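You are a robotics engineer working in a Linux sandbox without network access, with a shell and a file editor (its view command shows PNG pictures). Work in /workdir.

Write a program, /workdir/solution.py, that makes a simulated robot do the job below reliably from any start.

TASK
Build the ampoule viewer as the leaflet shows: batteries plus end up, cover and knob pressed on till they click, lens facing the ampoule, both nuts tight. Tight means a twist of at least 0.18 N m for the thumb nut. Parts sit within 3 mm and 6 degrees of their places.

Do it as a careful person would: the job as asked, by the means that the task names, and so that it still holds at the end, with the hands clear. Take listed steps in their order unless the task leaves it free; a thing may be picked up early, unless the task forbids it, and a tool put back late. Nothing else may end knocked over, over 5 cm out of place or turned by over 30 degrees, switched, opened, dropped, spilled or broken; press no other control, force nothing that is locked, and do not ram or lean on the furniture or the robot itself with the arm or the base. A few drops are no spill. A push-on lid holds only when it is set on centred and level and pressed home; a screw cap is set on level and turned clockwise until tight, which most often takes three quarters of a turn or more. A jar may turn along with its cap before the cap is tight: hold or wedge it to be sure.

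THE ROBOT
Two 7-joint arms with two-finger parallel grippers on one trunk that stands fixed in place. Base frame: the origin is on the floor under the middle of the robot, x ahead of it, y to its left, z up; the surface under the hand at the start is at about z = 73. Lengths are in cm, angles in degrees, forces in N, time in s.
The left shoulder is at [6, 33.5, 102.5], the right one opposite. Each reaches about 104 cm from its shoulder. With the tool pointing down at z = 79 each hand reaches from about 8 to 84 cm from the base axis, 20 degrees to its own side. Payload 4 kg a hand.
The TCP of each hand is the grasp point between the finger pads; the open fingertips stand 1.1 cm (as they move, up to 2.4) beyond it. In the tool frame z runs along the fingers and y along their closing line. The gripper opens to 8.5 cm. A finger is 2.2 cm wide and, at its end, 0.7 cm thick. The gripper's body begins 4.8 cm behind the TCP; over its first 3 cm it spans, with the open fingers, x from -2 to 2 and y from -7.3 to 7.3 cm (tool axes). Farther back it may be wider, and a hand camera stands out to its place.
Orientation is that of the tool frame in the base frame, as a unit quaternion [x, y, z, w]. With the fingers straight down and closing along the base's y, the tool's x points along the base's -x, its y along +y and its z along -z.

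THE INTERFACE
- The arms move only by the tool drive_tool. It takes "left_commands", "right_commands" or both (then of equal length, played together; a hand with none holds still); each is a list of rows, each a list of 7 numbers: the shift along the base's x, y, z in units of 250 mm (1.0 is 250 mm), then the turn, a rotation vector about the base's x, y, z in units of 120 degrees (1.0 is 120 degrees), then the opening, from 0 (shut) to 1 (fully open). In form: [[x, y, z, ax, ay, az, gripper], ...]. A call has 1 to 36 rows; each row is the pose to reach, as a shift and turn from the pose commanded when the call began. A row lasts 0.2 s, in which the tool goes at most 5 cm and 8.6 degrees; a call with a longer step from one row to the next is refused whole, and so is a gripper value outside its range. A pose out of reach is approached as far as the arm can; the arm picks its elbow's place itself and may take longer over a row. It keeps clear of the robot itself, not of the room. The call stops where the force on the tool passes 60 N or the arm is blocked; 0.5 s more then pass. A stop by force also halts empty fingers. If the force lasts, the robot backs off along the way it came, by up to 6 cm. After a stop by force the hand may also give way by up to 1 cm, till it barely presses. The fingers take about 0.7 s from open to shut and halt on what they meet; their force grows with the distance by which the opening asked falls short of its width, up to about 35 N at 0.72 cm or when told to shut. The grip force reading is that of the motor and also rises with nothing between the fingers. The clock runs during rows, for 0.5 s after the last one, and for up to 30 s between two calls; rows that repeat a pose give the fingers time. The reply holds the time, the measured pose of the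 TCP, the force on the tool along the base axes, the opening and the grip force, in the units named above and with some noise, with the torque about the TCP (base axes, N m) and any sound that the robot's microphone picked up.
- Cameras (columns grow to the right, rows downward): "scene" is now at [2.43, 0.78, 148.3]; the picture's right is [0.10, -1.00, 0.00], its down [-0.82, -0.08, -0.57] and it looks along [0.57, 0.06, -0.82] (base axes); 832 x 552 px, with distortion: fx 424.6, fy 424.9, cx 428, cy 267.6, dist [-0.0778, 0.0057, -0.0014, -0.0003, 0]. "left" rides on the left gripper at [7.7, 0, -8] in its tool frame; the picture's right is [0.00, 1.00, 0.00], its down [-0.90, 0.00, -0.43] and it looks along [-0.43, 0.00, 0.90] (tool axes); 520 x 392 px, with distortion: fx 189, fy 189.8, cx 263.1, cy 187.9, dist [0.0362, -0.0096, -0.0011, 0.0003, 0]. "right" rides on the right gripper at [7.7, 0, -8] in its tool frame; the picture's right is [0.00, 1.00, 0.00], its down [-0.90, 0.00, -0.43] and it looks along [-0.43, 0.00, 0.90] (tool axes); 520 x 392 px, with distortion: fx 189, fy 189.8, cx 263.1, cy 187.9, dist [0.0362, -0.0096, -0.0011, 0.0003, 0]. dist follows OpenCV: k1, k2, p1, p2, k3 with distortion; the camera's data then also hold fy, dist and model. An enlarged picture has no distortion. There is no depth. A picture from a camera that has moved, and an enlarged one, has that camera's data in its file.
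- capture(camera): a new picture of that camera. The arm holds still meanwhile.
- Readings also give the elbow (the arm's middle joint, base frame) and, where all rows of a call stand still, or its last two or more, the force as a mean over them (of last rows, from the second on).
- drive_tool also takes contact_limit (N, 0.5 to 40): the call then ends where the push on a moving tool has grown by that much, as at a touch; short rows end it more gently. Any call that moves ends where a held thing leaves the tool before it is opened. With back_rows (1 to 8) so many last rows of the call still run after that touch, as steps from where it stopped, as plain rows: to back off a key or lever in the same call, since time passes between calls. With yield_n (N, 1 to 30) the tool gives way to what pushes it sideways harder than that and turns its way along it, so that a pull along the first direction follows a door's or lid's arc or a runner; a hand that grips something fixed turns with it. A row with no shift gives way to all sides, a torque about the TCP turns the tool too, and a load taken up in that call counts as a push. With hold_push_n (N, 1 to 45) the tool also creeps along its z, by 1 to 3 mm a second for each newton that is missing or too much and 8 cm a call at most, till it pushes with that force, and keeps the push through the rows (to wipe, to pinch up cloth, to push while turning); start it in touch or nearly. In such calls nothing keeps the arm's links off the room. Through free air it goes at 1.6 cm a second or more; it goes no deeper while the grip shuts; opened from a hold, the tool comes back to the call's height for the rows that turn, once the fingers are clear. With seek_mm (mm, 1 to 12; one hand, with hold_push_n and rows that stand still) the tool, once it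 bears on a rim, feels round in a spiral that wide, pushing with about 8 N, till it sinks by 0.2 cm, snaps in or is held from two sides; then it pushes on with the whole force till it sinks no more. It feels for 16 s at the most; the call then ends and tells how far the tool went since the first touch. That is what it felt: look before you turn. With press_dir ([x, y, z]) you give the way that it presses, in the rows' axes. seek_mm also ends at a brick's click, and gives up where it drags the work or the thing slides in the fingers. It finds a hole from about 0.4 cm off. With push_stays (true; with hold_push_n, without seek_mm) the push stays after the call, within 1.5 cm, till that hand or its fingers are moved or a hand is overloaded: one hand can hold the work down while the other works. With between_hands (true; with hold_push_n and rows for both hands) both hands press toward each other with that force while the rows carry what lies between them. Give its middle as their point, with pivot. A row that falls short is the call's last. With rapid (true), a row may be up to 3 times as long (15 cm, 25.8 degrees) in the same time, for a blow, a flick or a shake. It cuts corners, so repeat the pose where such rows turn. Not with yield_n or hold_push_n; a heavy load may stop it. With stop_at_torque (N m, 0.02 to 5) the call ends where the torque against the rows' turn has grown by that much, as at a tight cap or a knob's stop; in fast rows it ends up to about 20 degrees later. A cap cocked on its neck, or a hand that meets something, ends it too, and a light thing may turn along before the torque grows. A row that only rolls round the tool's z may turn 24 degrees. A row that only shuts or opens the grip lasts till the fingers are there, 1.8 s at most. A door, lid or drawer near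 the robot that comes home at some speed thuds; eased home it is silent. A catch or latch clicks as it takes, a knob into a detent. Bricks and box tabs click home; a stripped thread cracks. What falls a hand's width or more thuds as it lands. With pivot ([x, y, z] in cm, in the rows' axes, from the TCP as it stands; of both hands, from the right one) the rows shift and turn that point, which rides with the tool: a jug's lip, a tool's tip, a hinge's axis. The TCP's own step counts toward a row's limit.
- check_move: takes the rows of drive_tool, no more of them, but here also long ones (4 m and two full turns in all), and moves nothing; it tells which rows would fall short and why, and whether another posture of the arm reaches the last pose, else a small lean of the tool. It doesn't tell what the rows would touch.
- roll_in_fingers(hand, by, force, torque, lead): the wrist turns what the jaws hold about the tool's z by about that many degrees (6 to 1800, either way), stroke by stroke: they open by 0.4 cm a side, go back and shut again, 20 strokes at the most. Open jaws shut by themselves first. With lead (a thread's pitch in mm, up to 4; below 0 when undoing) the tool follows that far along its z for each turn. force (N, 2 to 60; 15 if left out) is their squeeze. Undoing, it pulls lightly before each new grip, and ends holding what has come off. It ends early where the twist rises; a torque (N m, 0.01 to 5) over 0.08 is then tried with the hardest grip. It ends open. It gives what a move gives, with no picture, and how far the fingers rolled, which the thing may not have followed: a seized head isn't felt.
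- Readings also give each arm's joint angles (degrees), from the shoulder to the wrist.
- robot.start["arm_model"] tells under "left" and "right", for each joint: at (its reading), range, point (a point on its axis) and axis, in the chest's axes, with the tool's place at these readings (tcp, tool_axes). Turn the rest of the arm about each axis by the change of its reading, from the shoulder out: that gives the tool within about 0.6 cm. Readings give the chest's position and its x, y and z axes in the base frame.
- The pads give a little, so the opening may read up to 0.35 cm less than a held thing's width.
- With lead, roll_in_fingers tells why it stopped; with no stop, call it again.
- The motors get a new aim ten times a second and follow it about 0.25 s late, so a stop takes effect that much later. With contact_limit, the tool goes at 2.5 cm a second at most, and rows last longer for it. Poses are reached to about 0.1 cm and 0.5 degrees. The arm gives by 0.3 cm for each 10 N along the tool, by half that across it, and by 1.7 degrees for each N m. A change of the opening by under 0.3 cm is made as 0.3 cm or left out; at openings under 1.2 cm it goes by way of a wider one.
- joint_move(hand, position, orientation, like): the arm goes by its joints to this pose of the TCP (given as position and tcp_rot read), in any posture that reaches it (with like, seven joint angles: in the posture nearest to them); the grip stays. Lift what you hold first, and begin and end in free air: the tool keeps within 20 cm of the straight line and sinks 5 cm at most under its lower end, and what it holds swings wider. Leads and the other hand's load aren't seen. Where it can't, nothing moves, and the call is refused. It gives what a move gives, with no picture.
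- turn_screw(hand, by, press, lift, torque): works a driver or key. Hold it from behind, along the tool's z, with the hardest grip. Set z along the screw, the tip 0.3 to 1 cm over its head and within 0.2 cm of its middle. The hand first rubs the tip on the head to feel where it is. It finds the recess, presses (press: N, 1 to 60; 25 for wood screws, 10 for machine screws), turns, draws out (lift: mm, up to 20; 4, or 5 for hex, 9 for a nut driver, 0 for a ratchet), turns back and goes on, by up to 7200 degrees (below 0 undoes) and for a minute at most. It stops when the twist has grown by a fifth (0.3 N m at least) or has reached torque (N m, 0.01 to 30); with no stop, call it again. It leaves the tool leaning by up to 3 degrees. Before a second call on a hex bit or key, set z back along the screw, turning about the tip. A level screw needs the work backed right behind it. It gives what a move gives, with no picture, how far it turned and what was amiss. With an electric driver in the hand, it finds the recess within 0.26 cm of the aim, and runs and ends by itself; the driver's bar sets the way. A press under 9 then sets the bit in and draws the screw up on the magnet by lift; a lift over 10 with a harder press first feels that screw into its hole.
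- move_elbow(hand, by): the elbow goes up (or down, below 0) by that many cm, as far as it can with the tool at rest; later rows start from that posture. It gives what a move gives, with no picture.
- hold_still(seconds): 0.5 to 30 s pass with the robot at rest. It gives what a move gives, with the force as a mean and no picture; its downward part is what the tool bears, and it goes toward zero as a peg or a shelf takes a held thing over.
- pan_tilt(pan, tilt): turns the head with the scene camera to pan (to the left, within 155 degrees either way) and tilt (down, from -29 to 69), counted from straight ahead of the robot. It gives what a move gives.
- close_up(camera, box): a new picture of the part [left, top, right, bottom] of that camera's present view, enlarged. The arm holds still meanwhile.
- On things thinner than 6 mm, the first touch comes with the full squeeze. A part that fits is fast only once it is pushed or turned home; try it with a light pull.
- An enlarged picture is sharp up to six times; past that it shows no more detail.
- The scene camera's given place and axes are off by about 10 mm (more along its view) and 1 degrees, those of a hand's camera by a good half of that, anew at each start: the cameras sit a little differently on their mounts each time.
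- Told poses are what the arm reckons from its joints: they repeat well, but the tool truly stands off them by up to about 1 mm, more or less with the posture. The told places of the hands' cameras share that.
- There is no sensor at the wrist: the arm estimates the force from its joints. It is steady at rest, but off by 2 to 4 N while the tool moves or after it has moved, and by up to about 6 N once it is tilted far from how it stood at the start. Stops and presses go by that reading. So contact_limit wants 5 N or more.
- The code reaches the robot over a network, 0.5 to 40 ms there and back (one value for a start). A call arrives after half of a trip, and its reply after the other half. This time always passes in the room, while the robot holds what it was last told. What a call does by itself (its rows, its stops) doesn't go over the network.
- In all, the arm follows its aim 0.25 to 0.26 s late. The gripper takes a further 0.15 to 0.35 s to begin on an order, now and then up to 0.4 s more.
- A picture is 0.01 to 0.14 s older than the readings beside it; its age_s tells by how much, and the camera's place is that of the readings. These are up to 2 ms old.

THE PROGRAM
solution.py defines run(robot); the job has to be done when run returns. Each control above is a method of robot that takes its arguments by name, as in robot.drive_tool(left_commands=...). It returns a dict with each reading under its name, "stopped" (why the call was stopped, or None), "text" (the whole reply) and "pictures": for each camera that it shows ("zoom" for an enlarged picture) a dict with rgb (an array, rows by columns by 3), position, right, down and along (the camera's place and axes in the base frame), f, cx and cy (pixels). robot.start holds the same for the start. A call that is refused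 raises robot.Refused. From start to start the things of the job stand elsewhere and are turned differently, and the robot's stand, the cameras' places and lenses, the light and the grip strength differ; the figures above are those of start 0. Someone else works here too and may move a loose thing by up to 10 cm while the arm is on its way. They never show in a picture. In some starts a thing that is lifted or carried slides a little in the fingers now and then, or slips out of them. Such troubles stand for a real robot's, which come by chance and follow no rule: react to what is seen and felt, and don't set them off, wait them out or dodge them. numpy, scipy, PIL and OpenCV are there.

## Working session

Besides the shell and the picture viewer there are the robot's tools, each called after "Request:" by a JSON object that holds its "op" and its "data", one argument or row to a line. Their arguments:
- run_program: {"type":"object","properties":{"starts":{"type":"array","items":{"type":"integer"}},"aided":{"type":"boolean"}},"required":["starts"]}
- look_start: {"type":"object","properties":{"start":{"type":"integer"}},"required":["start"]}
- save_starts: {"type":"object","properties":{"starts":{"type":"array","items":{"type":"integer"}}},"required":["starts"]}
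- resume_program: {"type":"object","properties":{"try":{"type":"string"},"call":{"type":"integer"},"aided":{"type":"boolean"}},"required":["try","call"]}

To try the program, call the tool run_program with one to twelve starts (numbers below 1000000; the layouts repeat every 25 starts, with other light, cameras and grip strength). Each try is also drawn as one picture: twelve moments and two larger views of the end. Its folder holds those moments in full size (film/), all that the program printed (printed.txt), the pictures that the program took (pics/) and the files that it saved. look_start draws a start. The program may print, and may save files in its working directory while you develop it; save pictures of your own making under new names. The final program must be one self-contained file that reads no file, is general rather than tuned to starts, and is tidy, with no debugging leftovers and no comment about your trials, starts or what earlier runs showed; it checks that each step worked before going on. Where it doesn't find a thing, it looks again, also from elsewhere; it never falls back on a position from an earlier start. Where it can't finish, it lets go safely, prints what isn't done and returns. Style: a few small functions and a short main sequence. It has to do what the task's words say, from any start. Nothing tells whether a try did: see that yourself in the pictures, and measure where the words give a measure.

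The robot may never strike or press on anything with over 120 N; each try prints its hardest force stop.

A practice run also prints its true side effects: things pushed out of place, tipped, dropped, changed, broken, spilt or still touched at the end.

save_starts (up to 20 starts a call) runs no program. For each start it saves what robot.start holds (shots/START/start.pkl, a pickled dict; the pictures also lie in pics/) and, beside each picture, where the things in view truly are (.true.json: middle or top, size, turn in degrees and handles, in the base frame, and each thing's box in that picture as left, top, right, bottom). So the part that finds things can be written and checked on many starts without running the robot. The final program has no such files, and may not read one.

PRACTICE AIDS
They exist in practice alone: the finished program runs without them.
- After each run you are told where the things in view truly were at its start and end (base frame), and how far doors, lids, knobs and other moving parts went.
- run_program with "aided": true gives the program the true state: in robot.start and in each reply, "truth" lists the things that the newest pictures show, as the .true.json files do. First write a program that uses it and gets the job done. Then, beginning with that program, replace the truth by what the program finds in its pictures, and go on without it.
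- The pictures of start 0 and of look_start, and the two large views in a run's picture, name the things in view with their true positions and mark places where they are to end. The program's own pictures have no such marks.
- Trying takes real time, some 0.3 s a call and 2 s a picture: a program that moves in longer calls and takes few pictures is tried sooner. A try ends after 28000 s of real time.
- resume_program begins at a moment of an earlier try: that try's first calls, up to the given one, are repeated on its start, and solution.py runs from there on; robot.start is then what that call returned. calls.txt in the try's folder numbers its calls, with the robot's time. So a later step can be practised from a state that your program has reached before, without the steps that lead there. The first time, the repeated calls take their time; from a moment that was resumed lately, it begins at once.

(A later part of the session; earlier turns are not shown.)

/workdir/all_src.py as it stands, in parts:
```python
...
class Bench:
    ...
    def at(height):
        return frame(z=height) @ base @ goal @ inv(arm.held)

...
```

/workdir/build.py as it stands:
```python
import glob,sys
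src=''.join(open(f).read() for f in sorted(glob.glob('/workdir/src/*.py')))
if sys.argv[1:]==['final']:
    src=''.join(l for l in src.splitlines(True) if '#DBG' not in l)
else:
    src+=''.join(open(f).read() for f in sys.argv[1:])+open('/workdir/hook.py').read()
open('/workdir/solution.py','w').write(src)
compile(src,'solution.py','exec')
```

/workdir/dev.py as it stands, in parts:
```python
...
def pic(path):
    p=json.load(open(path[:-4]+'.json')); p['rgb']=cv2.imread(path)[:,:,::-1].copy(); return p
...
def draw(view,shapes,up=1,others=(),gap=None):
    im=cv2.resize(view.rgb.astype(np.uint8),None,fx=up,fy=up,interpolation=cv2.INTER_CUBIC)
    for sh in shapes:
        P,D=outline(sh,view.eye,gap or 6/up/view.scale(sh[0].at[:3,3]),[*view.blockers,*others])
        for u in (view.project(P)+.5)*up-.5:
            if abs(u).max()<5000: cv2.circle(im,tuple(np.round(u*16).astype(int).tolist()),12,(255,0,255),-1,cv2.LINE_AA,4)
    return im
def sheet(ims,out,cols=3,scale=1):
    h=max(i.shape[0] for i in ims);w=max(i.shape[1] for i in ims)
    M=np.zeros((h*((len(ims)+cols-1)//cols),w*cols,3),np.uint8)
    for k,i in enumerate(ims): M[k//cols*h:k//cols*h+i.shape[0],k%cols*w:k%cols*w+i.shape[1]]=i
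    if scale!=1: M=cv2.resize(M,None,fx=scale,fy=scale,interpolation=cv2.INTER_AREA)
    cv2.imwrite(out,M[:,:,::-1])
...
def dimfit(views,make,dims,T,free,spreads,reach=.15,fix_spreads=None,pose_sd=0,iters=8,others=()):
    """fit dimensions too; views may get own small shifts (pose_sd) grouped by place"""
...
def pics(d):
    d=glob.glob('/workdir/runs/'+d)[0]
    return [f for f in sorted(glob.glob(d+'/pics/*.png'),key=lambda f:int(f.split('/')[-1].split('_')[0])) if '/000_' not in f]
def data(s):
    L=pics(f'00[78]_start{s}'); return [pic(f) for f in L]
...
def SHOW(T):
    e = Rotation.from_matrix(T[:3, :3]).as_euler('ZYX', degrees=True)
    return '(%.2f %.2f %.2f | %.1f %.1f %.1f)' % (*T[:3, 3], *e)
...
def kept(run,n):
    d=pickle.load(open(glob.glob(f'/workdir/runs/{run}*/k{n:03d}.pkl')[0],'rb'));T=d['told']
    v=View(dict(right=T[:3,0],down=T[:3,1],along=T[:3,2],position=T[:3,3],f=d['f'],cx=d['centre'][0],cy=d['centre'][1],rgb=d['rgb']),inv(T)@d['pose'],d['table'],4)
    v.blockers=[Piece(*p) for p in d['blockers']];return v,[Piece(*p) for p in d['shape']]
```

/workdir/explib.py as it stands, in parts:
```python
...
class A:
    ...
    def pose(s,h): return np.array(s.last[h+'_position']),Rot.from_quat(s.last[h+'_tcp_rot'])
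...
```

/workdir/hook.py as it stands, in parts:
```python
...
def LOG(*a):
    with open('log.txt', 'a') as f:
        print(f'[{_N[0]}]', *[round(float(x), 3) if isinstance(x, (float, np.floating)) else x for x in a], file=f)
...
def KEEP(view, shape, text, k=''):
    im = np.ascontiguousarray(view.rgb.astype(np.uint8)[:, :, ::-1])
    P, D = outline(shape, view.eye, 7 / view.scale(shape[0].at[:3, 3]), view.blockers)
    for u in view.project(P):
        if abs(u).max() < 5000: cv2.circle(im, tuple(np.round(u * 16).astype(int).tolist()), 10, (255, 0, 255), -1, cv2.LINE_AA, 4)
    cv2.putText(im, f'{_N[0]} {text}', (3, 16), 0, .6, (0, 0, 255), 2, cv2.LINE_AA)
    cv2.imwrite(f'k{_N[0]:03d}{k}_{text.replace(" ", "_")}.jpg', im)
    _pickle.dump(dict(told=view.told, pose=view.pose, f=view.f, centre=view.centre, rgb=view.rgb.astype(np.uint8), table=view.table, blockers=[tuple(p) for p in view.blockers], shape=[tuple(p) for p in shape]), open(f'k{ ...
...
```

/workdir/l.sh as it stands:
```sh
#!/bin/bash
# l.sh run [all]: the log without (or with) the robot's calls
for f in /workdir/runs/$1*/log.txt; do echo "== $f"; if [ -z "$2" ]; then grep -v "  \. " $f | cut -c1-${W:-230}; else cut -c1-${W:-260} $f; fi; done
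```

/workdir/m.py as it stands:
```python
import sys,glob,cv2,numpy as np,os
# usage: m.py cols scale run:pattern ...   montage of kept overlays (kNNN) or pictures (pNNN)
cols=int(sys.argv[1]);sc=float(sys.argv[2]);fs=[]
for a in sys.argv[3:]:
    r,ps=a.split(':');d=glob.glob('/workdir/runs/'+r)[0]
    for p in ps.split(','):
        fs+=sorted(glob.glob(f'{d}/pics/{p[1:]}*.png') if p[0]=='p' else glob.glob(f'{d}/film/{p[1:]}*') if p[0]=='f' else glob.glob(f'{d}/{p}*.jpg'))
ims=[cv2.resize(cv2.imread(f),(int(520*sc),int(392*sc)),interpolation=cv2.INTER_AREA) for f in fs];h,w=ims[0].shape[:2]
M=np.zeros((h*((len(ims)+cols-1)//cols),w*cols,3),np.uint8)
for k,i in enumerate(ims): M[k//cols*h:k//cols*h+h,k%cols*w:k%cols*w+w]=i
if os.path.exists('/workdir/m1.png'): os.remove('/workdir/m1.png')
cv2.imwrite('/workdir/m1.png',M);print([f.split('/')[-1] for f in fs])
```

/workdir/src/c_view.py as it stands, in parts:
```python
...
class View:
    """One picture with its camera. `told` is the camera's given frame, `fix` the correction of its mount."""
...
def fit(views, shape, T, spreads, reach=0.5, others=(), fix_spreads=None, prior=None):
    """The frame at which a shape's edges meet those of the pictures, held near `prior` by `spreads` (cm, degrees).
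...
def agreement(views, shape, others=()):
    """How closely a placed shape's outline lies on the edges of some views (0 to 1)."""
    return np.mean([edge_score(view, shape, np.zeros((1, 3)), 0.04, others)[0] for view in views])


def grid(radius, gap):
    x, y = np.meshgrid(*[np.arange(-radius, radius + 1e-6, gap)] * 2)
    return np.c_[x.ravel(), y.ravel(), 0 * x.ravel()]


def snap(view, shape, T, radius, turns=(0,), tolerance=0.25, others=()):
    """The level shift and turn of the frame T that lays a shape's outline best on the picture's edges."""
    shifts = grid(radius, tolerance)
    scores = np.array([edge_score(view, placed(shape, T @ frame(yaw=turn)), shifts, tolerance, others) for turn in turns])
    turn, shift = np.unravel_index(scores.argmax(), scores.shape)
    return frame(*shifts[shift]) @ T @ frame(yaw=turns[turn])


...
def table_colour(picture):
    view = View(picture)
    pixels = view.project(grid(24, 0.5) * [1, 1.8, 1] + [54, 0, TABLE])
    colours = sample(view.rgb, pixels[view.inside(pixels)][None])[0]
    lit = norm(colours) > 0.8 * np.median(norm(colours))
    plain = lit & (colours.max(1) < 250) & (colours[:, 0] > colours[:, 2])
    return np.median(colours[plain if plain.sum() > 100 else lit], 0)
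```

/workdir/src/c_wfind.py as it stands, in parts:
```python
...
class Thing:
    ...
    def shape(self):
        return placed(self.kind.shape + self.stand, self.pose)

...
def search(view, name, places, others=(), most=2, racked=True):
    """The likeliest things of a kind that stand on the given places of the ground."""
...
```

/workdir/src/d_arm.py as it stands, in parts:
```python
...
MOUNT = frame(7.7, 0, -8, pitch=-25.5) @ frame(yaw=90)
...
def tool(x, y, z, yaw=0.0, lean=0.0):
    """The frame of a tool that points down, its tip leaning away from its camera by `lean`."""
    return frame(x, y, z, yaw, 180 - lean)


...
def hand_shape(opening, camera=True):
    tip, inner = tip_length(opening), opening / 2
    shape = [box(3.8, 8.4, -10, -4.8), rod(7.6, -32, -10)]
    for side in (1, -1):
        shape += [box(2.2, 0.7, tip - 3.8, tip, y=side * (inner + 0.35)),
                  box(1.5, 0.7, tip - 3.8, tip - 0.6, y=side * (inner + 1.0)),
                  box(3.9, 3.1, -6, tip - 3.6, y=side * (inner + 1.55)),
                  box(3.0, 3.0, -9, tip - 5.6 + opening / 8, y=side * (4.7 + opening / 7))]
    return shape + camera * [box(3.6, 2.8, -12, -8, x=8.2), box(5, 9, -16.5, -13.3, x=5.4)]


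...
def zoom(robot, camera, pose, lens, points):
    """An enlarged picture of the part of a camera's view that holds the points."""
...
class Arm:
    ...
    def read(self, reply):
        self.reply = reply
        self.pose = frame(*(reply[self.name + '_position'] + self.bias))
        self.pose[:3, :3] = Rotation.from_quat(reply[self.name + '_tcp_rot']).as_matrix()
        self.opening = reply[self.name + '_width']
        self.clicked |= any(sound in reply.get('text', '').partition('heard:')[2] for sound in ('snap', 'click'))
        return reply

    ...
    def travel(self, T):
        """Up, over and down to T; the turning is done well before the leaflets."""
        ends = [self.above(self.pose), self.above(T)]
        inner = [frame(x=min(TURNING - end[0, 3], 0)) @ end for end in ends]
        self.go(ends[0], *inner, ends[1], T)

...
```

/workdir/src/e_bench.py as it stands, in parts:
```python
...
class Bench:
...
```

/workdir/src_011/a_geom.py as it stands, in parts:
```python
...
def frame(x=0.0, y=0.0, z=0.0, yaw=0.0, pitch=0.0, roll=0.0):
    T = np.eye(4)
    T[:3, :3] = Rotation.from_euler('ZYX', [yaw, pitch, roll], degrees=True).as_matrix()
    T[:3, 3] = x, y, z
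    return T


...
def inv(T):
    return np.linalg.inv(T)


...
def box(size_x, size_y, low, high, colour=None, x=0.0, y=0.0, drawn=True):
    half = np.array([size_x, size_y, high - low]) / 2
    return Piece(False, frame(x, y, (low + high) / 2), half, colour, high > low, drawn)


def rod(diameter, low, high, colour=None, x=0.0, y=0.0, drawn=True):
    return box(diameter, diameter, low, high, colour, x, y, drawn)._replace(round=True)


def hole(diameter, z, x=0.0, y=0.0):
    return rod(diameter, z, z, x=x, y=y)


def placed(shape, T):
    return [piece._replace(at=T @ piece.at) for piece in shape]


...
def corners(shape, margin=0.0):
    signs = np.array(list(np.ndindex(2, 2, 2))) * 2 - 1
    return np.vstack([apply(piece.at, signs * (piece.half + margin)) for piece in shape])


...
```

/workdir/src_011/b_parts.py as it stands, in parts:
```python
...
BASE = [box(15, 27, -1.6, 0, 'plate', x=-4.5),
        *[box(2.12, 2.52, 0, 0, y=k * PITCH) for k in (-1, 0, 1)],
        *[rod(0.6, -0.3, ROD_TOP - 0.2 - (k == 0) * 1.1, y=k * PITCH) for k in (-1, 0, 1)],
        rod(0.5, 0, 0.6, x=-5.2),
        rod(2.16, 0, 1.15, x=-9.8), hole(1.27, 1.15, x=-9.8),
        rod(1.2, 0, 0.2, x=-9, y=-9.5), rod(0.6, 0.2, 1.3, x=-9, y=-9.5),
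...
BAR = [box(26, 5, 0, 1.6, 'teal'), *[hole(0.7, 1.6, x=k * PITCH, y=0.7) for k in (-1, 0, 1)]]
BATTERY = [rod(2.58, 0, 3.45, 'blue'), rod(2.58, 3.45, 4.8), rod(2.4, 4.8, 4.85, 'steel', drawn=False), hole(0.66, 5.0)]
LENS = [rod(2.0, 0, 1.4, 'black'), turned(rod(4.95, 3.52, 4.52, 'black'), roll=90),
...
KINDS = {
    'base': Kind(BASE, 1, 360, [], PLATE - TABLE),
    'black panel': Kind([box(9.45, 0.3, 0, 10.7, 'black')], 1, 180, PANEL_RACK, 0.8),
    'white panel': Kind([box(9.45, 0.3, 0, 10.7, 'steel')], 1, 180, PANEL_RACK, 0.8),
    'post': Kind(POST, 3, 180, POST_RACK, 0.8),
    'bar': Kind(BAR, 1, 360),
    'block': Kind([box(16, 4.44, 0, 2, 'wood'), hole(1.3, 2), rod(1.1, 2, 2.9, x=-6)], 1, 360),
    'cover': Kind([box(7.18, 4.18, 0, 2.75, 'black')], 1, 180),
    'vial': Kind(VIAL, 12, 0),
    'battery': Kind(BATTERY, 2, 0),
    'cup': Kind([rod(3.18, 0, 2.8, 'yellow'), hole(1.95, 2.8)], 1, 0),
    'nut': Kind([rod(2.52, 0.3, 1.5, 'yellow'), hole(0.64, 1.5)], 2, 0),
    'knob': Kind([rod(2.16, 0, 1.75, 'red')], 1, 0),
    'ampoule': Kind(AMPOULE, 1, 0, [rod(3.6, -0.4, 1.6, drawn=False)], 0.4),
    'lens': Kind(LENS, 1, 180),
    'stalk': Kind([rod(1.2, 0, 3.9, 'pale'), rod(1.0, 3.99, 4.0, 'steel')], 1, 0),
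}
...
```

View /workdir/m1.png

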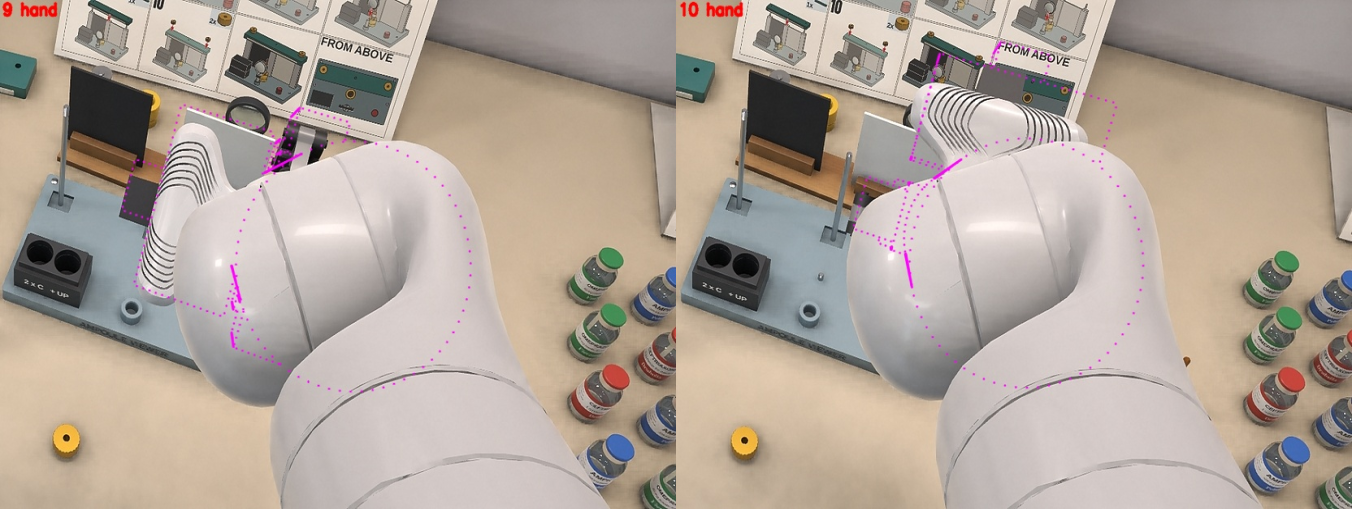

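```bash
cd /workdir; cat > x1.py <<'EOF'

def run(robot):
    bench = Bench(robot)
    for arm in bench.arms:
        spot = tool(26, 70 * arm.side, 104, 110 * arm.side)
        arm.travel(spot)
        LOG(arm.reply[arm.name + '_joint angles'])
        arm.read(robot.joint_move(hand=arm.name, position=spot[:3, 3].tolist(), orientation=Rotation.from_matrix(spot[:3, :3]).as_quat().tolist(), like=[-65, 15, -10, 90, 5, 75, 125]))
        LOG(arm.reply[arm.name + '_joint angles'])
    bench.lens = robot.capture(camera='scene')['pictures']['scene']
    arm = bench.arms[1]
    for yaw in (-90, -180):
        arm.asked = 4
        arm.travel(frame(38, 0, 100, 0, 45) @ tool(0, 0, 0, yaw))
        v = View(zoom(robot._r, 'scene', View(bench.lens).pose, bench.lens, corners(placed([box(16,16,-17,3)], arm.pose))), table=bench.table)
        KEEP(v, placed(hand_shape(4), arm.pose), 'hand')
        LOG(arm.pose.tolist())
EOF
python3 build.py x1.py
```

```text
(no output)
```

Request:
{"op": "run_program", "data": {
  "starts": [27]
}}

```text
start 27: the program ran to its end; ended at 25 s after 9 calls; force stops 0; side effects: none; picture: runs/015_start27/film.png
truly, at the start (base frame, cm): grooved post middle [36.1, 38.1, 79.4], turned -62.0 degrees; grooved post middle [38.7, 33.1, 79.4], turned -62.0 degrees; grooved post middle [41.4, 28.2, 79.4], turned -62.0 degrees; black panel middle [67.2, 16.0, 79.1], turned -94.0 degrees; white panel middle [66.2, 2.8, 79.1], turned -94.0 degrees; lamp bar middle [73.7, 40.8, 73.8], turned -87.0 degrees; battery middle [74.3, 18.8, 75.5], turned 130.0 degrees; battery middle [52.3, 29.6, 75.5], turned 106.0 degrees; spinner cup middle [74.5, 13.0, 74.4], turned 112.0 degrees; lens stalk middle [56.0, -8.6, 75.0],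 turned 78.0 degrees; magnifying lens middle [75.0, 1.2, 76.3], turned -91.0 degrees; test ampoule middle [53.8, -26.6, 77.1], turned -81.0 degrees; thumb nut middle [35.4, 9.8, 73.7], turned -71.0 degrees; thumb nut middle [32.0, -6.8, 73.7], turned -22.0 degrees; battery cover middle [70.6, -15.5, 74.4], turned -38.0 degrees; dimmer knob middle [45.1, -23.3, 73.9], turned -150.0 degrees
truly, at the end (base frame, cm): grooved post middle [36.1, 38.1, 79.4], turned -62.0 degrees; grooved post middle [38.7, 33.1, 79.4], turned -62.0 degrees; grooved post middle [41.4, 28.2, 79.4], turned -62.0 degrees; black panel middle [67.2, 16.0, 79.1], turned -94.0 degrees; white panel middle [66.2, 2.8, 79.1], turned -94.0 degrees; lamp bar middle [73.7, 40.8, 73.8], turned -87.0 degrees; battery middle [74.3, 18.8, 75.5], turned 130.0 degrees; battery middle [52.3, 29.6, 75.5], turned 106.0 degrees; spinner cup middle [74.5, 13.0, 74.4], turned 112.0 degrees; lens stalk middle [56.0, -8.6, 75.0], turned 78.0 degrees; test ampoule middle [53.8, -26.6, 77.1], turned -81.0 degrees; thumb nut middle [35.4, 9.8, 73.7], turned -71.0 degrees; thumb nut middle [32.0, -6.8, 73.7], turned -22.0 degrees; battery cover middle [70.6, -15.5, 74.4], turned -38.0 degrees; dimmer knob middle [45.1, -23.3, 73.9], turned -150.0 degrees; white order box inner wall middle [36.1, 78.0, 73.1], turned to 0.0 degrees (shut 90.0, open 0.0)
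truly, parts that move: white order box inner wall turns from 90 (shut) to 0 (open) degrees: 0 at the start, 0 to 0 on the way, 0 at the end
```

```bash
cd /workdir; cat runs/015_start27/log.txt | cut -c1-200; python3 m.py 2 1.5 015_start27:k0
```

```text
[1]   . drive l  16r t 3.9 [25.98, 70.01, 103.98] F [0.6, -1.2, 1.0] w 8.52 0.0 j7 89.1 
[1] [68.1, -44.3, 86.1, 90.1, 44.2, 92.8, 89.1]
[2]   . joint l {'position': [26.0, 70.0, 104.0], 'orientation': [0.8191520442889917, -0.5735764363510462, -5.015859645267624e-17, -3.512142734218271e-17], 'like': [-65, 15, -10, 90, 5, 75, 125]}  t 1
[2] [-66.6, 16.4, -6.4, 88.4, 2.0, 75.4, 130.1]
[3]   . drive r  18r t 14.9 [25.97, -70.02, 103.97] F [0.8, -0.9, -1.0] w 8.52 0.1 j7 134.8 
[3] [-54.5, 16.0, 9.9, 88.8, -2.8, 75.5, 134.8]
[4]   . joint r {'position': [26.0, -70.0, 104.0], 'orientation': [0.8191520442889917, 0.5735764363510462, -5.015859645267624e-17, 3.512142734218271e-17], 'like': [-65, 15, -10, 90, 5, 75, 125]}  t 16
[4] [-67.6, 16.5, -7.7, 88.3, 2.2, 75.4, 129.8]
[6]   . drive r  22r t 21.4 [38.0, 0.03, 99.95] F [-0.8, -2.0, 1.8] w 4.0 0.0 j7 40.8 
[6] [[0.003603987705808026, 0.7070601528667264, -0.7071442225605025, 38.0], [0.9999749792578045, -0.006852680872443201, -0.0017554552724208805, 0.03], [-0.006087046161267706, -0.707120202647995, -0.70
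[7]   . drive r  13r t 24.6 [38.03, -0.05, 100.03] F [0.9, -0.8, 1.3] w 4.0 0.0 j7 -38.1 
[7] [[0.7080647113486933, -0.0007642285043227924, -0.7061471379942603, 38.03], [0.0007642285043227924, -0.9999979994018211, 0.0018485527172624615, -0.05], [-0.7061471379942603, -0.0018485527172624615,
[7] real time 30.038 cpu 0.636
['k006_hand.jpg', 'k007_hand.jpg']
```

View /workdir/m1.png

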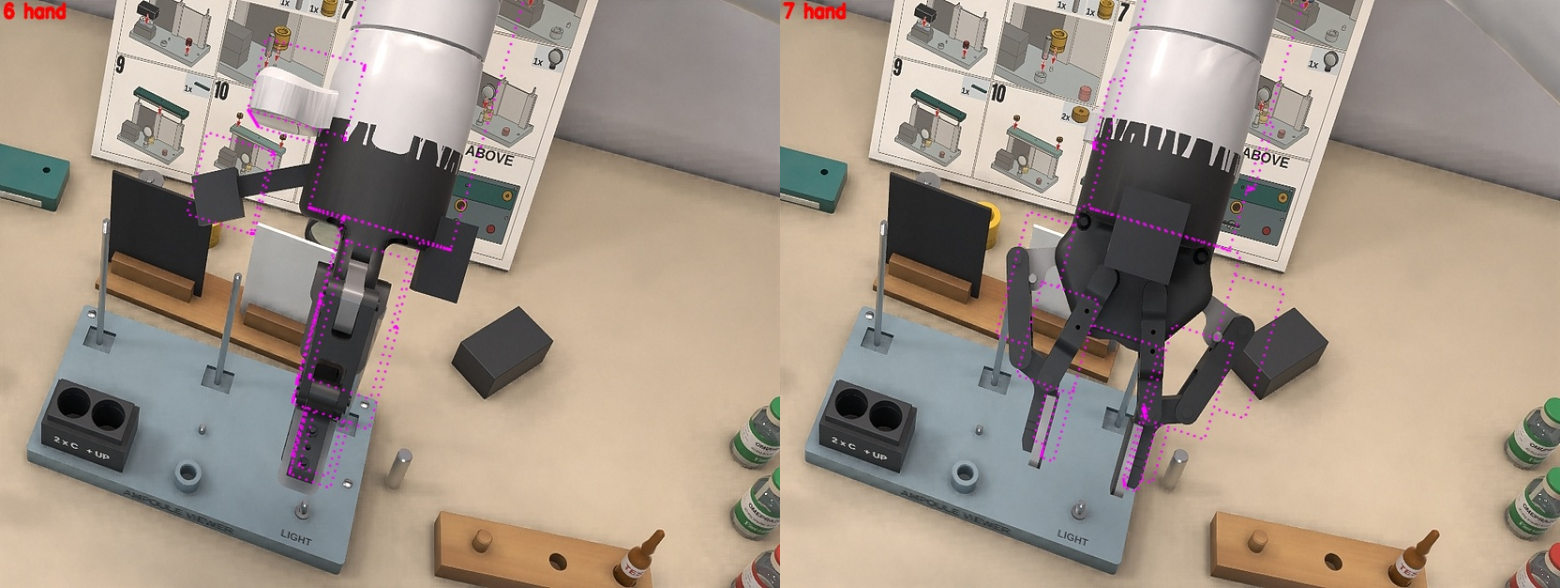

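```bash
cd /workdir; for s in 1 4 9; do W=200 ./l.sh 013_start$s | grep -E "^\[[0-9]*\] hold" | awk '$3!="cup" || !c++' | cut -d' ' -f3- | sed 's/firm//; s/slid//' ; done | sort | cut -c1-120; python3 m.py 4 0.68 '013_start9:k*hold_knob,k177_hold,k*hold_stalk,k*hold_amp,k*hold_lens,k*hold_cover,k*hold_bar,k*hold_white' '013_start4:k*hold_knob,k69*hold_nut,k03*hold_post,p005'
```

```text
ampoule  (-0.08 -0.00 -0.01 | 0.0 0.1 0.2)  (0.04 0.03 -0.19 | 0.0 -1.9 -0.4) [0.56 0.61] 
ampoule  (0.00 0.01 -0.00 | 0.0 -0.1 0.9)  (-0.32 0.03 0.10 | 0.0 3.4 1.1) [0.69 0.76] 
ampoule  (0.02 0.03 -0.00 | -0.0 -0.0 -0.2)  (-0.49 0.05 0.30 | -0.0 4.8 -0.0) [0.7  0.76] 
bar  (-0.01 0.00 0.00 | 0.2 -0.0 -0.0)  (-0.02 0.00 0.01 | 0.2 0.0 -0.0) [0.9 0.9] 
bar  (-0.02 -0.00 -0.00 | -0.3 0.0 0.0)  (-0.02 -0.00 -0.00 | -0.3 0.1 0.0) [0.93 0.93] 
bar  (-0.02 -0.02 -0.00 | -0.0 0.1 0.2)  (-0.01 -0.02 -0.02 | -0.0 0.0 0.1) [0.78 0.79] 
battery  (-0.02 0.07 0.03 | -0.0 0.0 0.4)  (-0.15 0.06 0.18 | -0.0 0.9 0.2) [0.71 0.77] 
battery  (-0.03 0.01 0.00 | 0.0 -0.1 -0.3)  (-0.14 0.02 0.16 | -0.0 0.3 -0.2) [0.67 0.75] 
battery  (-0.04 0.04 0.01 | 0.0 0.4 0.4)  (-0.10 0.05 0.09 | 0.0 0.7 0.5) [0.79 0.79] 
battery  (-0.07 -0.02 0.02 | -0.0 0.5 0.3)  (-0.15 -0.02 0.10 | -0.0 1.1 0.3) [0.85 0.86] 
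battery  (-0.10 0.04 0.04 | -0.0 0.6 0.5)  (-0.20 0.04 0.15 | -0.0 1.2 0.4) [0.85 0.87] 
battery  (0.10 -0.01 0.01 | -0.0 -0.3 0.2)  (-0.08 -0.01 0.30 | 0.0 0.1 0.2) [0.66 0.8 ] SLID
black panel  (-0.01 0.01 -0.00 | 0.1 0.0 -0.1)  (-0.03 0.00 -0.02 | 0.1 0.2 -0.1) [0.83 0.81] 
black panel  (-0.03 -0.02 0.00 | 0.1 -0.0 0.1)  (-0.06 -0.02 -0.03 | -0.1 -1.5 0.1) [0.93 0.92] 
black panel  (-0.03 0.00 0.00 | -0.1 -0.0 -0.1)  (-0.09 0.00 0.06 | 0.0 -0.9 -0.1) [0.9  0.89] 
cover  (-0.05 -0.03 -0.06 | 0.2 0.4 -0.0)  (-0.08 -0.04 -0.09 | 0.4 2.0 0.2) [0.89 0.83] 
cover  (-0.05 0.00 -0.01 | -0.1 0.1 -0.1)  (-0.04 0.00 -0.02 | -0.1 0.3 -0.1) [0.85 0.86] 
cover  (-0.05 0.01 -0.04 | 0.0 -0.1 -0.0)  (-0.09 0.01 -0.09 | -0.0 0.9 -0.1) [0.94 0.91] 
cup  (-0.07 -0.02 -0.05 | -0.0 0.6 0.1)  (-0.04 -0.02 -0.10 | -0.0 0.8 0.1) [0.77 0.77] 
cup  (-0.10 0.04 0.03 | 0.0 0.6 -0.1)  (-0.13 0.04 0.07 | 0.0 0.8 -0.1) [0.76 0.76] 
cup  (-0.11 0.02 0.04 | 0.0 0.5 -0.1)  (-0.14 0.01 0.08 | 0.0 0.7 -0.1) [0.76 0.77] 
knob  (-0.01 -0.02 -0.00 | -0.0 -0.6 0.0)  (-0.35 -0.01 0.16 | 0.0 5.1 0.3) [0.77 0.88] SLID
knob  (-0.05 0.03 0.08 | 0.0 -1.0 -0.4)  (-0.45 0.02 0.31 | -0.0 4.8 -0.8) [0.81 0.9 ] SLID
knob  (-0.07 0.06 0.04 | -0.0 0.6 0.4)  (-0.25 0.03 0.19 | -0.0 2.5 -0.2) [0.83 0.88] 
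lens  (-0.01 0.01 -0.02 | -0.1 0.2 0.1)  (0.02 0.02 -0.05 | -0.1 0.1 0.1) [0.68 0.68] 
lens  (-0.03 -0.02 -0.01 | -0.4 -0.1 -0.4)  (0.17 -0.02 -0.40 | -0.1 -0.2 -0.2) [0.65 0.67] 
lens  (-0.04 0.02 -0.00 | 0.2 -0.2 0.1)  (-0.02 0.02 -0.00 | 0.1 -0.5 0.1) [0.78 0.79] 
nut  (-0.05 0.04 0.03 | 0.0 0.1 0.5)  (-0.10 0.04 0.12 | 0.0 -0.4 0.3) [0.93 0.95] 
nut  (-0.06 0.04 0.04 | -0.0 -0.0 -0.2)  (-0.14 0.04 0.17 | -0.1 -0.8 -0.2) [0.94 0.97] 
nut  (-0.08 -0.01 -0.03 | -0.0 -0.3 0.2)  (-0.04 -0.00 -0.09 | -0.0 -0.2 0.4) [0.92 0.92] 
nut  (-0.08 0.01 0.03 | -0.0 0.1 -0.0)  (-0.12 0.00 0.09 | -0.0 -0.2 -0.2) [0.93 0.91] 
nut  (-0.09 0.00 0.01 | 0.0 -0.1 -0.4)  (-0.11 0.01 0.06 | 0.0 -0.7 -0.4) [0.96 0.96] 
nut  (-0.11 -0.02 0.01 | -0.0 -0.2 0.1)  (-0.13 -0.02 0.06 | -0.0 -0.8 0.1) [0.97 0.96] 
post  (-0.02 -0.02 -0.02 | 0.1 0.2 0.1)  (0.03 -0.02 -0.06 | 0.0 0.2 0.1) [0.7  0.73] 
post  (-0.02 0.00 -0.00 | 0.1 0.1 0.2)  (-0.15 0.01 0.20 | 0.1 0.5 0.2) [0.71 0.74] 
post  (-0.02 0.01 -0.00 | 0.2 0.0 0.1)  (0.01 0.01 -0.05 | 0.1 -0.1 0.1) [0.8  0.79] 
post  (0.00 -0.03 -0.00 | -0.1 -0.1 0.1)  (-0.08 -0.03 0.05 | -0.1 0.4 0.1) [0.77 0.8 ] 
post  (0.02 0.01 -0.00 | 0.0 -0.0 0.3)  (0.04 0.01 -0.11 | 0.1 0.0 0.3) [0.72 0.7 ] 
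post  (0.03 -0.00 0.01 | 0.2 -0.1 0.1)  (-0.02 0.00 0.07 | 0.2 0.0 0.1) [0.66 0.66] 
post  (0.03 0.01 0.00 | 0.0 -0.0 0.3)  (0.03 0.01 0.00 | 0.0 -0.1 0.2) [0.7 0.7] 
post  (0.03 0.02 0.00 | 0.3 0.0 0.2)  (0.04 0.02 -0.02 | 0.3 -0.0 0.2) [0.67 0.64] 
post  (0.05 -0.02 0.00 | -0.0 0.0 -0.0)  (0.06 -0.02 0.13 | -0.0 -0.2 0.0) [0.6  0.66] 
stalk  (-0.05 0.01 0.01 | 0.0 -0.5 -0.1)  (-0.07 0.01 0.04 | 0.0 -0.6 -0.1) [0.84 0.85] 
stalk  (-0.07 0.05 0.03 | 0.0 -0.6 -0.3)  (-0.16 0.05 0.14 | 0.0 -0.5 -0.6) [0.75 0.81] 
stalk  (-0.09 -0.03 -0.00 | 0.1 -0.2 -0.0)  (-0.04 -0.03 -0.04 | 0.0 -1.0 -0.0) [0.79 0.8 ] 
white panel  (-0.06 -0.02 -0.00 | 0.1 -0.0 -0.0)  (-0.18 -0.01 -0.18 | 0.1 -0.7 0.1) [0.44 0.48] 
white panel  (-0.07 0.01 0.00 | -0.1 -0.0 0.1)  (-0.20 0.00 0.14 | -0.1 0.5 0.1) [0.54 0.54] 
white panel  (-0.08 -0.01 -0.00 | -0.4 -0.1 -0.1)  (-0.13 -0.01 0.12 | -0.3 -0.1 -0.2) [0.63 0.61] 
['k214_hold_knob.jpg', 'k177_hold_battery.jpg', 'k252_hold_stalk.jpg', 'k305_hold_ampoule.jpg', 'k324_hold_lens.jpg', 'k232_hold_cover.jpg', 'k341_hold_bar.jpg', 'k150_hold_white_panel.jpg', 'k191_hold_knob.jpg', 'k693_hold_nut.jpg', 'k037_hold_post.jpg', '005_zoom.png']
```

View /workdir/m1.png

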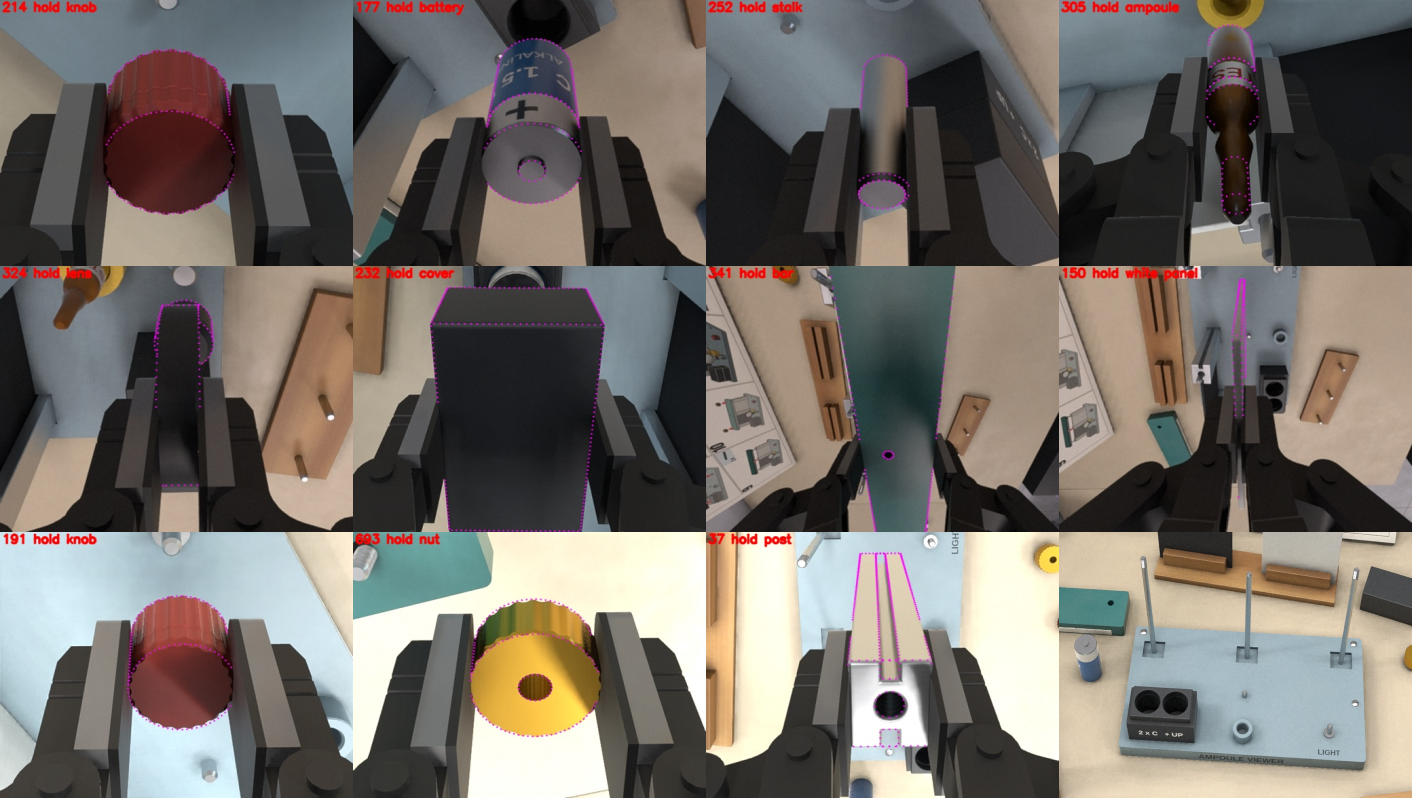

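```bash
cd /workdir; cat > t11.py <<'EOF'
exec(open('/workdir/dev.py').read())
import re,io,contextlib
def parse(t):
    v=[float(x) for x in re.findall(r'-?\d+\.\d+',t)];return frame(*v)
def holds(runs,name):
    for r in runs:
        d=glob.glob(f'/workdir/runs/{r}')[0];c=0
        for l in open(d+'/log.txt'):
            m=re.match(r'\[(\d+)\] hold %s firm (\(.*?\)) slid (\(.*?\)) \[.*\] ?(SLID)?'%name,l)
            if m and (name!='cup' or not c):
                c+=1
                v,sh=kept(r,int(m[1]));F=parse(m[3] if m[4] else m[2]);P=v.told@inv(MOUNT)
                yield v,P@inv(F)@inv(P)@sh[0].at@inv(KINDS[name].shape[0].at)
M={'knob':(lambda d:[rod(d['d'],d['lo'],d['hi'])],dict(d=2.16,lo=0,hi=1.75)),
'nut':(lambda d:[rod(d['d'],d['lo'],d['hi']),hole(d['h'],d['hi'])],dict(d=2.52,lo=.3,hi=1.5,h=.64)),
'battery':(lambda d:[rod(d['d'],d['lo'],d['m']),rod(d['d'],d['m'],d['hi']),hole(d['h'],d['n'])],dict(d=2.58,lo=0,m=3.45,hi=4.8,h=.66,n=5.)),
'cup':(lambda d:[rod(d['d'],d['lo'],d['hi']),hole(d['h'],d['hi'])],dict(d=3.18,lo=0,hi=2.8,h=1.95)),
'stalk':(lambda d:[rod(d['d'],d['lo'],d['hi']),rod(d['h'],d['n']-.01,d['n'])],dict(d=1.2,lo=0,hi=3.9,h=1.,n=4.)),
'cover':(lambda d:[box(d['a'],d['b'],d['lo'],d['hi'])],dict(a=7.18,b=4.18,lo=0,hi=2.75)),
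}
if __name__=='__main__':
  for n,(mk,d0) in M.items():
    R=[]
    for v,T in holds(sys.argv[1:],n):
        with contextlib.redirect_stdout(io.StringIO()): d,_,_,_=dimfit([v],mk,d0,T,list(d0),[.02,.02,.01,.1,.1,.1])
        R.append(list(d.values()))
    print(n,list(d0),list(d0.values()));print(np.array(R).round(2));print(' median',np.median(R,0).round(2))
EOF
python3 t11.py 013_start1 013_start4 013_start9; cat > t12.py <<'EOF'
exec(open('/workdir/dev.py').read())
d=glob.glob('/workdir/runs/013_start4')[0];w=pic(d+'/pics/004_scene.png');tab=table_colour(w);v=View(pic(d+'/pics/005_zoom.png'),table=tab)
print([l for l in open(d+'/log.txt') if '] base' in l])
b=max([th for y in (-15,20) for th in search(View(w,table=tab),'base',grid(18,.75)+[58,y,73],most=1)],key=lambda t:t.rating).pose
ims=[draw(v,[placed(BASE,b)])]
for k in (-.03,0):
    T=fit([v],BASE,frame(*(k*(b[:3,3]-v.eye)))@b,[1,1,1,1.5,1.5,2],.4);print(SHOW(T),agreement([v],placed(BASE,T)));ims.append(draw(v,[placed(BASE,T)]))
sheet(ims[:2],'m1.png',2,.85)
EOF
python3 t12.py
```

```text
knob ['d', 'lo', 'hi'] [2.16, 0, 1.75]
[[ 2.15  0.14  1.74]
 [ 2.06 -0.05  1.78]
 [ 2.19  0.14  1.77]]
 median [2.15 0.14 1.77]
nut ['d', 'lo', 'hi', 'h'] [2.52, 0.3, 1.5, 0.64]
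[[2.5  0.41 1.52 0.66]
 [2.5  0.39 1.52 0.65]
 [2.5  0.48 1.59 0.65]
 [2.5  0.43 1.55 0.66]
 [2.5  0.5  1.61 0.65]
 [2.52 0.5  1.65 0.67]]
 median [2.5  0.45 1.57 0.66]
battery ['d', 'lo', 'm', 'hi', 'h', 'n'] [2.58, 0, 3.45, 4.8, 0.66, 5.0]
[[ 2.51 -0.07  3.36  4.77  0.65  4.97]
 [ 2.47 -0.06  3.43  4.86  0.67  5.07]
 [ 2.59  0.11  3.51  4.76  0.64  5.03]
 [ 2.51 -0.07  3.4   4.83  0.64  5.  ]
 [ 2.52 -0.22  3.22  4.61  0.61  4.78]
 [ 2.51 -0.04  3.43  4.84  0.6   5.01]]
 median [ 2.51 -0.06  3.42  4.8   0.64  5.  ]
cup ['d', 'lo', 'hi', 'h'] [3.18, 0, 2.8, 1.95]
[[3.1  0.04 2.88 1.93]
 [3.1  0.04 2.87 1.93]
 [3.22 0.16 2.84 1.7 ]]
 median [3.1  0.04 2.87 1.93]
stalk ['d', 'lo', 'hi', 'h', 'n'] [1.2, 0, 3.9, 1.0, 4.0]
[[1.2  0.21 3.94 0.99 4.07]
 [1.21 0.18 3.93 1.   4.06]
 [1.2  0.19 3.95 1.   4.08]]
 median [1.2  0.19 3.94 1.   4.07]
cover ['a', 'b', 'lo', 'hi'] [7.18, 4.18, 0, 2.75]
[[ 7.24  4.18  0.16  2.77]
 [ 7.14  4.16  0.08  2.85]
 [ 7.07  4.22 -0.01  2.83]]
 median [7.14 4.18 0.08 2.83]
["[3] base [('(61.01 2.90 74.60 | -0.0 0.0 0.0)', 0.5), ('(60.98 3.31 74.60 | 0.1 0.0 0.0)', 0.54)]\n"]
(59.40 2.96 77.25 | -0.7 -1.7 -1.8) 0.5139184423331298
(60.14 3.20 75.67 | 0.8 0.3 0.5) 0.49282389746644945
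```

View /workdir/m1.png

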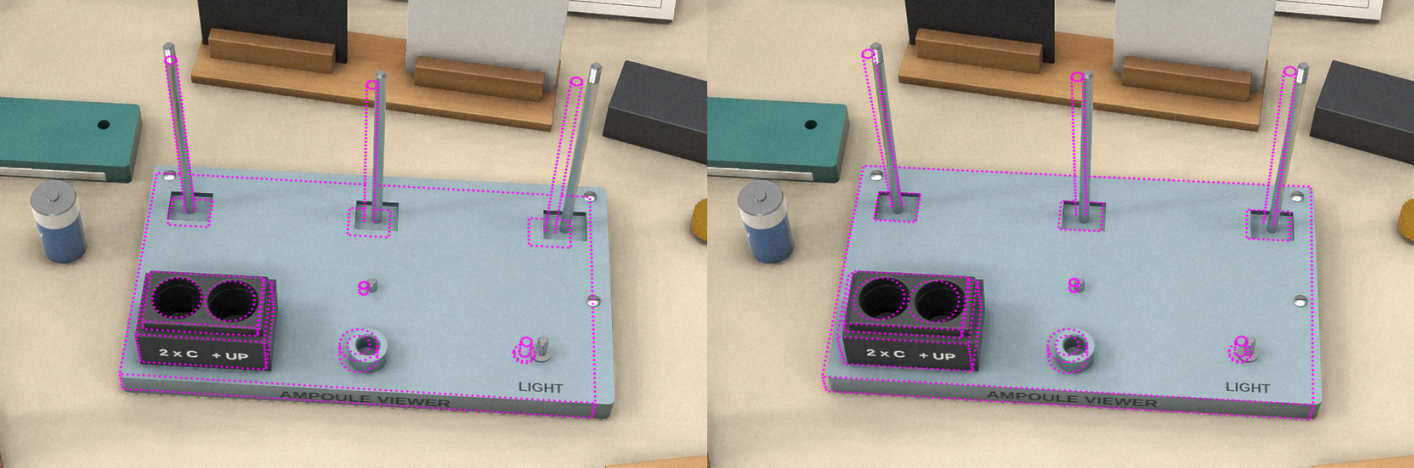

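```bash
cd /workdir; python3 - <<'EOF'
def sub(f, a, b):
    s = open(f).read(); assert s.count(a) == 1, (f, a, s.count(a)); open(f, 'w').write(s.replace(a, b))
f='src/b_parts.py'
sub(f,"rod(2.58, 0, 3.45, 'blue'), rod(2.58, 3.45, 4.8), rod(2.4, 4.8, 4.85, 'steel', drawn=False), hole(0.66, 5.0)","rod(2.53, 0, 3.43, 'blue'), rod(2.53, 3.43, 4.8), rod(2.4, 4.8, 4.85, 'steel', drawn=False), hole(0.64, 5.0)")
sub(f,"box(7.18, 4.18, 0, 2.75, 'black')","box(7.16, 4.18, 0.06, 2.8, 'black')")
sub(f,"rod(3.18, 0, 2.8, 'yellow'), hole(1.95, 2.8)","rod(3.12, 0.04, 2.84, 'yellow'), hole(1.93, 2.84)")
sub(f,"rod(2.52, 0.3, 1.5, 'yellow'), hole(0.64, 1.5)","rod(2.5, 0.42, 1.54, 'yellow'), hole(0.65, 1.54)")
sub(f,"rod(2.16, 0, 1.75, 'red')","rod(2.14, 0.12, 1.77, 'red')")
sub(f,"rod(1.2, 0, 3.9, 'pale'), rod(1.0, 3.99, 4.0, 'steel')","rod(1.2, 0.18, 3.92, 'pale'), rod(1.0, 4.03, 4.04, 'steel')")
f='src/d_arm.py'
sub(f,"shape = [box(3.8, 8.4, -10, -4.8), rod(7.6, -32, -10)]","shape = [box(3.8, 8.4, -10, -4.8), rod(7.6, -32, -10), box(3, 3.8, -11.8, -7.8, x=-3.8)]")
sub(f,"box(3.6, 2.8, -12, -8, x=8.2)","box(6, 2.8, -12, -7.8, x=6.8)")
EOF
cat > t12.py <<'EOF'
exec(open('/workdir/dev.py').read())
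sets=[(s,data(s)[0],data(s)[7]) for s in [0,2,3,4,5,6,7,8,9,10]]
for d in sorted(glob.glob('/workdir/runs/01[13]_*')):
    P=pics(d.split('/')[-1]);sets.append((d[-10:],pic(P[0]),pic(P[1])))
for s,w,p in sets:
    tab=table_colour(w);v=View(p,table=tab)
    b=max([th for y in (-15,20) for th in search(View(w,table=tab),'base',grid(18,.75)+[58,y,73],most=1)],key=lambda t:t.rating)
    t=time.time();o=[]
    for k in np.linspace(-.045,.045,7):
        T=frame(*(k*(b.place-v.eye)))@b.pose
        T=fit([v],BASE,snap(v,BASE,T,1.5,(-2,-1,0,1,2),.15),[1,1,1,1.5,1.5,2],.3);o.append((agreement([v],placed(BASE,T)),T))
    a,T=max(o,key=lambda a:a[0]);T=fit([v],BASE,snap(v,BASE,T,.6,(0,),.1),[1,1,1,1.5,1.5,2],.2)
    print(s,round(b.rating,2),np.round([q[0] for q in o],2),round(agreement([v],placed(BASE,T)),2),SHOW(T),round(time.time()-t,1))
EOF
python3 t12.py
```

```text
0 0.84 [0.49 0.74 0.87 0.87 0.87 0.81 0.52] 0.87 (58.03 7.48 74.30 | -0.0 0.4 0.1) 1.1
2 0.83 [0.49 0.52 0.87 0.85 0.85 0.85 0.63] 0.87 (59.07 8.00 73.87 | 0.2 0.6 0.3) 1.1
3 0.67 [0.85 0.86 0.86 0.86 0.59 0.5  0.49] 0.86 (64.45 -2.29 75.68 | 0.4 -0.9 -0.2) 1.2
4 0.54 [0.84 0.84 0.58 0.48 0.51 0.5  0.45] 0.84 (58.96 2.77 77.83 | 0.5 -1.1 -0.0) 1.2
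5 0.83 [0.49 0.85 0.84 0.84 0.84 0.65 0.46] 0.84 (59.23 1.55 74.64 | -0.4 -0.1 0.9) 1.2
6 0.81 [0.48 0.81 0.81 0.81 0.81 0.81 0.45] 0.81 (58.63 -1.60 74.46 | -0.1 0.3 0.1) 1.1
7 0.81 [0.51 0.86 0.86 0.86 0.86 0.86 0.55] 0.86 (64.46 -4.00 74.57 | -0.6 -0.2 -0.3) 1.0
8 0.77 [0.52 0.87 0.87 0.87 0.87 0.49 0.43] 0.86 (59.46 7.70 75.11 | 1.3 -0.4 -0.5) 1.1
9 0.8 [0.51 0.84 0.84 0.84 0.72 0.52 0.49] 0.84 (58.79 13.79 75.22 | 0.1 -0.4 0.5) 1.0
10 0.71 [0.67 0.87 0.87 0.87 0.86 0.58 0.51] 0.87 (59.36 2.54 75.41 | 0.0 -0.6 0.2) 1.2
011_start0 0.84 [0.43 0.87 0.86 0.86 0.86 0.87 0.66] 0.86 (58.02 7.48 74.29 | -0.0 0.4 0.0) 1.2
011_start1 0.73 [0.43 0.79 0.79 0.79 0.79 0.79 0.52] 0.79 (59.70 1.93 74.07 | 0.5 -0.4 -1.2) 1.2
011_start4 0.54 [0.83 0.83 0.56 0.45 0.48 0.48 0.48] 0.83 (58.95 2.77 77.83 | 0.5 -1.1 -0.0) 1.3
013_start1 0.73 [0.43 0.79 0.79 0.79 0.79 0.79 0.52] 0.79 (59.70 1.93 74.07 | 0.5 -0.4 -1.2) 1.2
13_start27 0.83 [0.5  0.85 0.87 0.87 0.87 0.87 0.75] 0.87 (58.17 8.00 74.07 | 0.2 0.2 -0.3) 1.1
013_start4 0.54 [0.83 0.83 0.56 0.45 0.48 0.48 0.48] 0.83 (58.95 2.77 77.83 | 0.5 -1.1 -0.0) 1.3
013_start9 0.8 [0.81 0.84 0.84 0.84 0.72 0.57 0.47] 0.84 (58.78 13.79 75.22 | 0.1 -0.4 0.5) 1.1
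```

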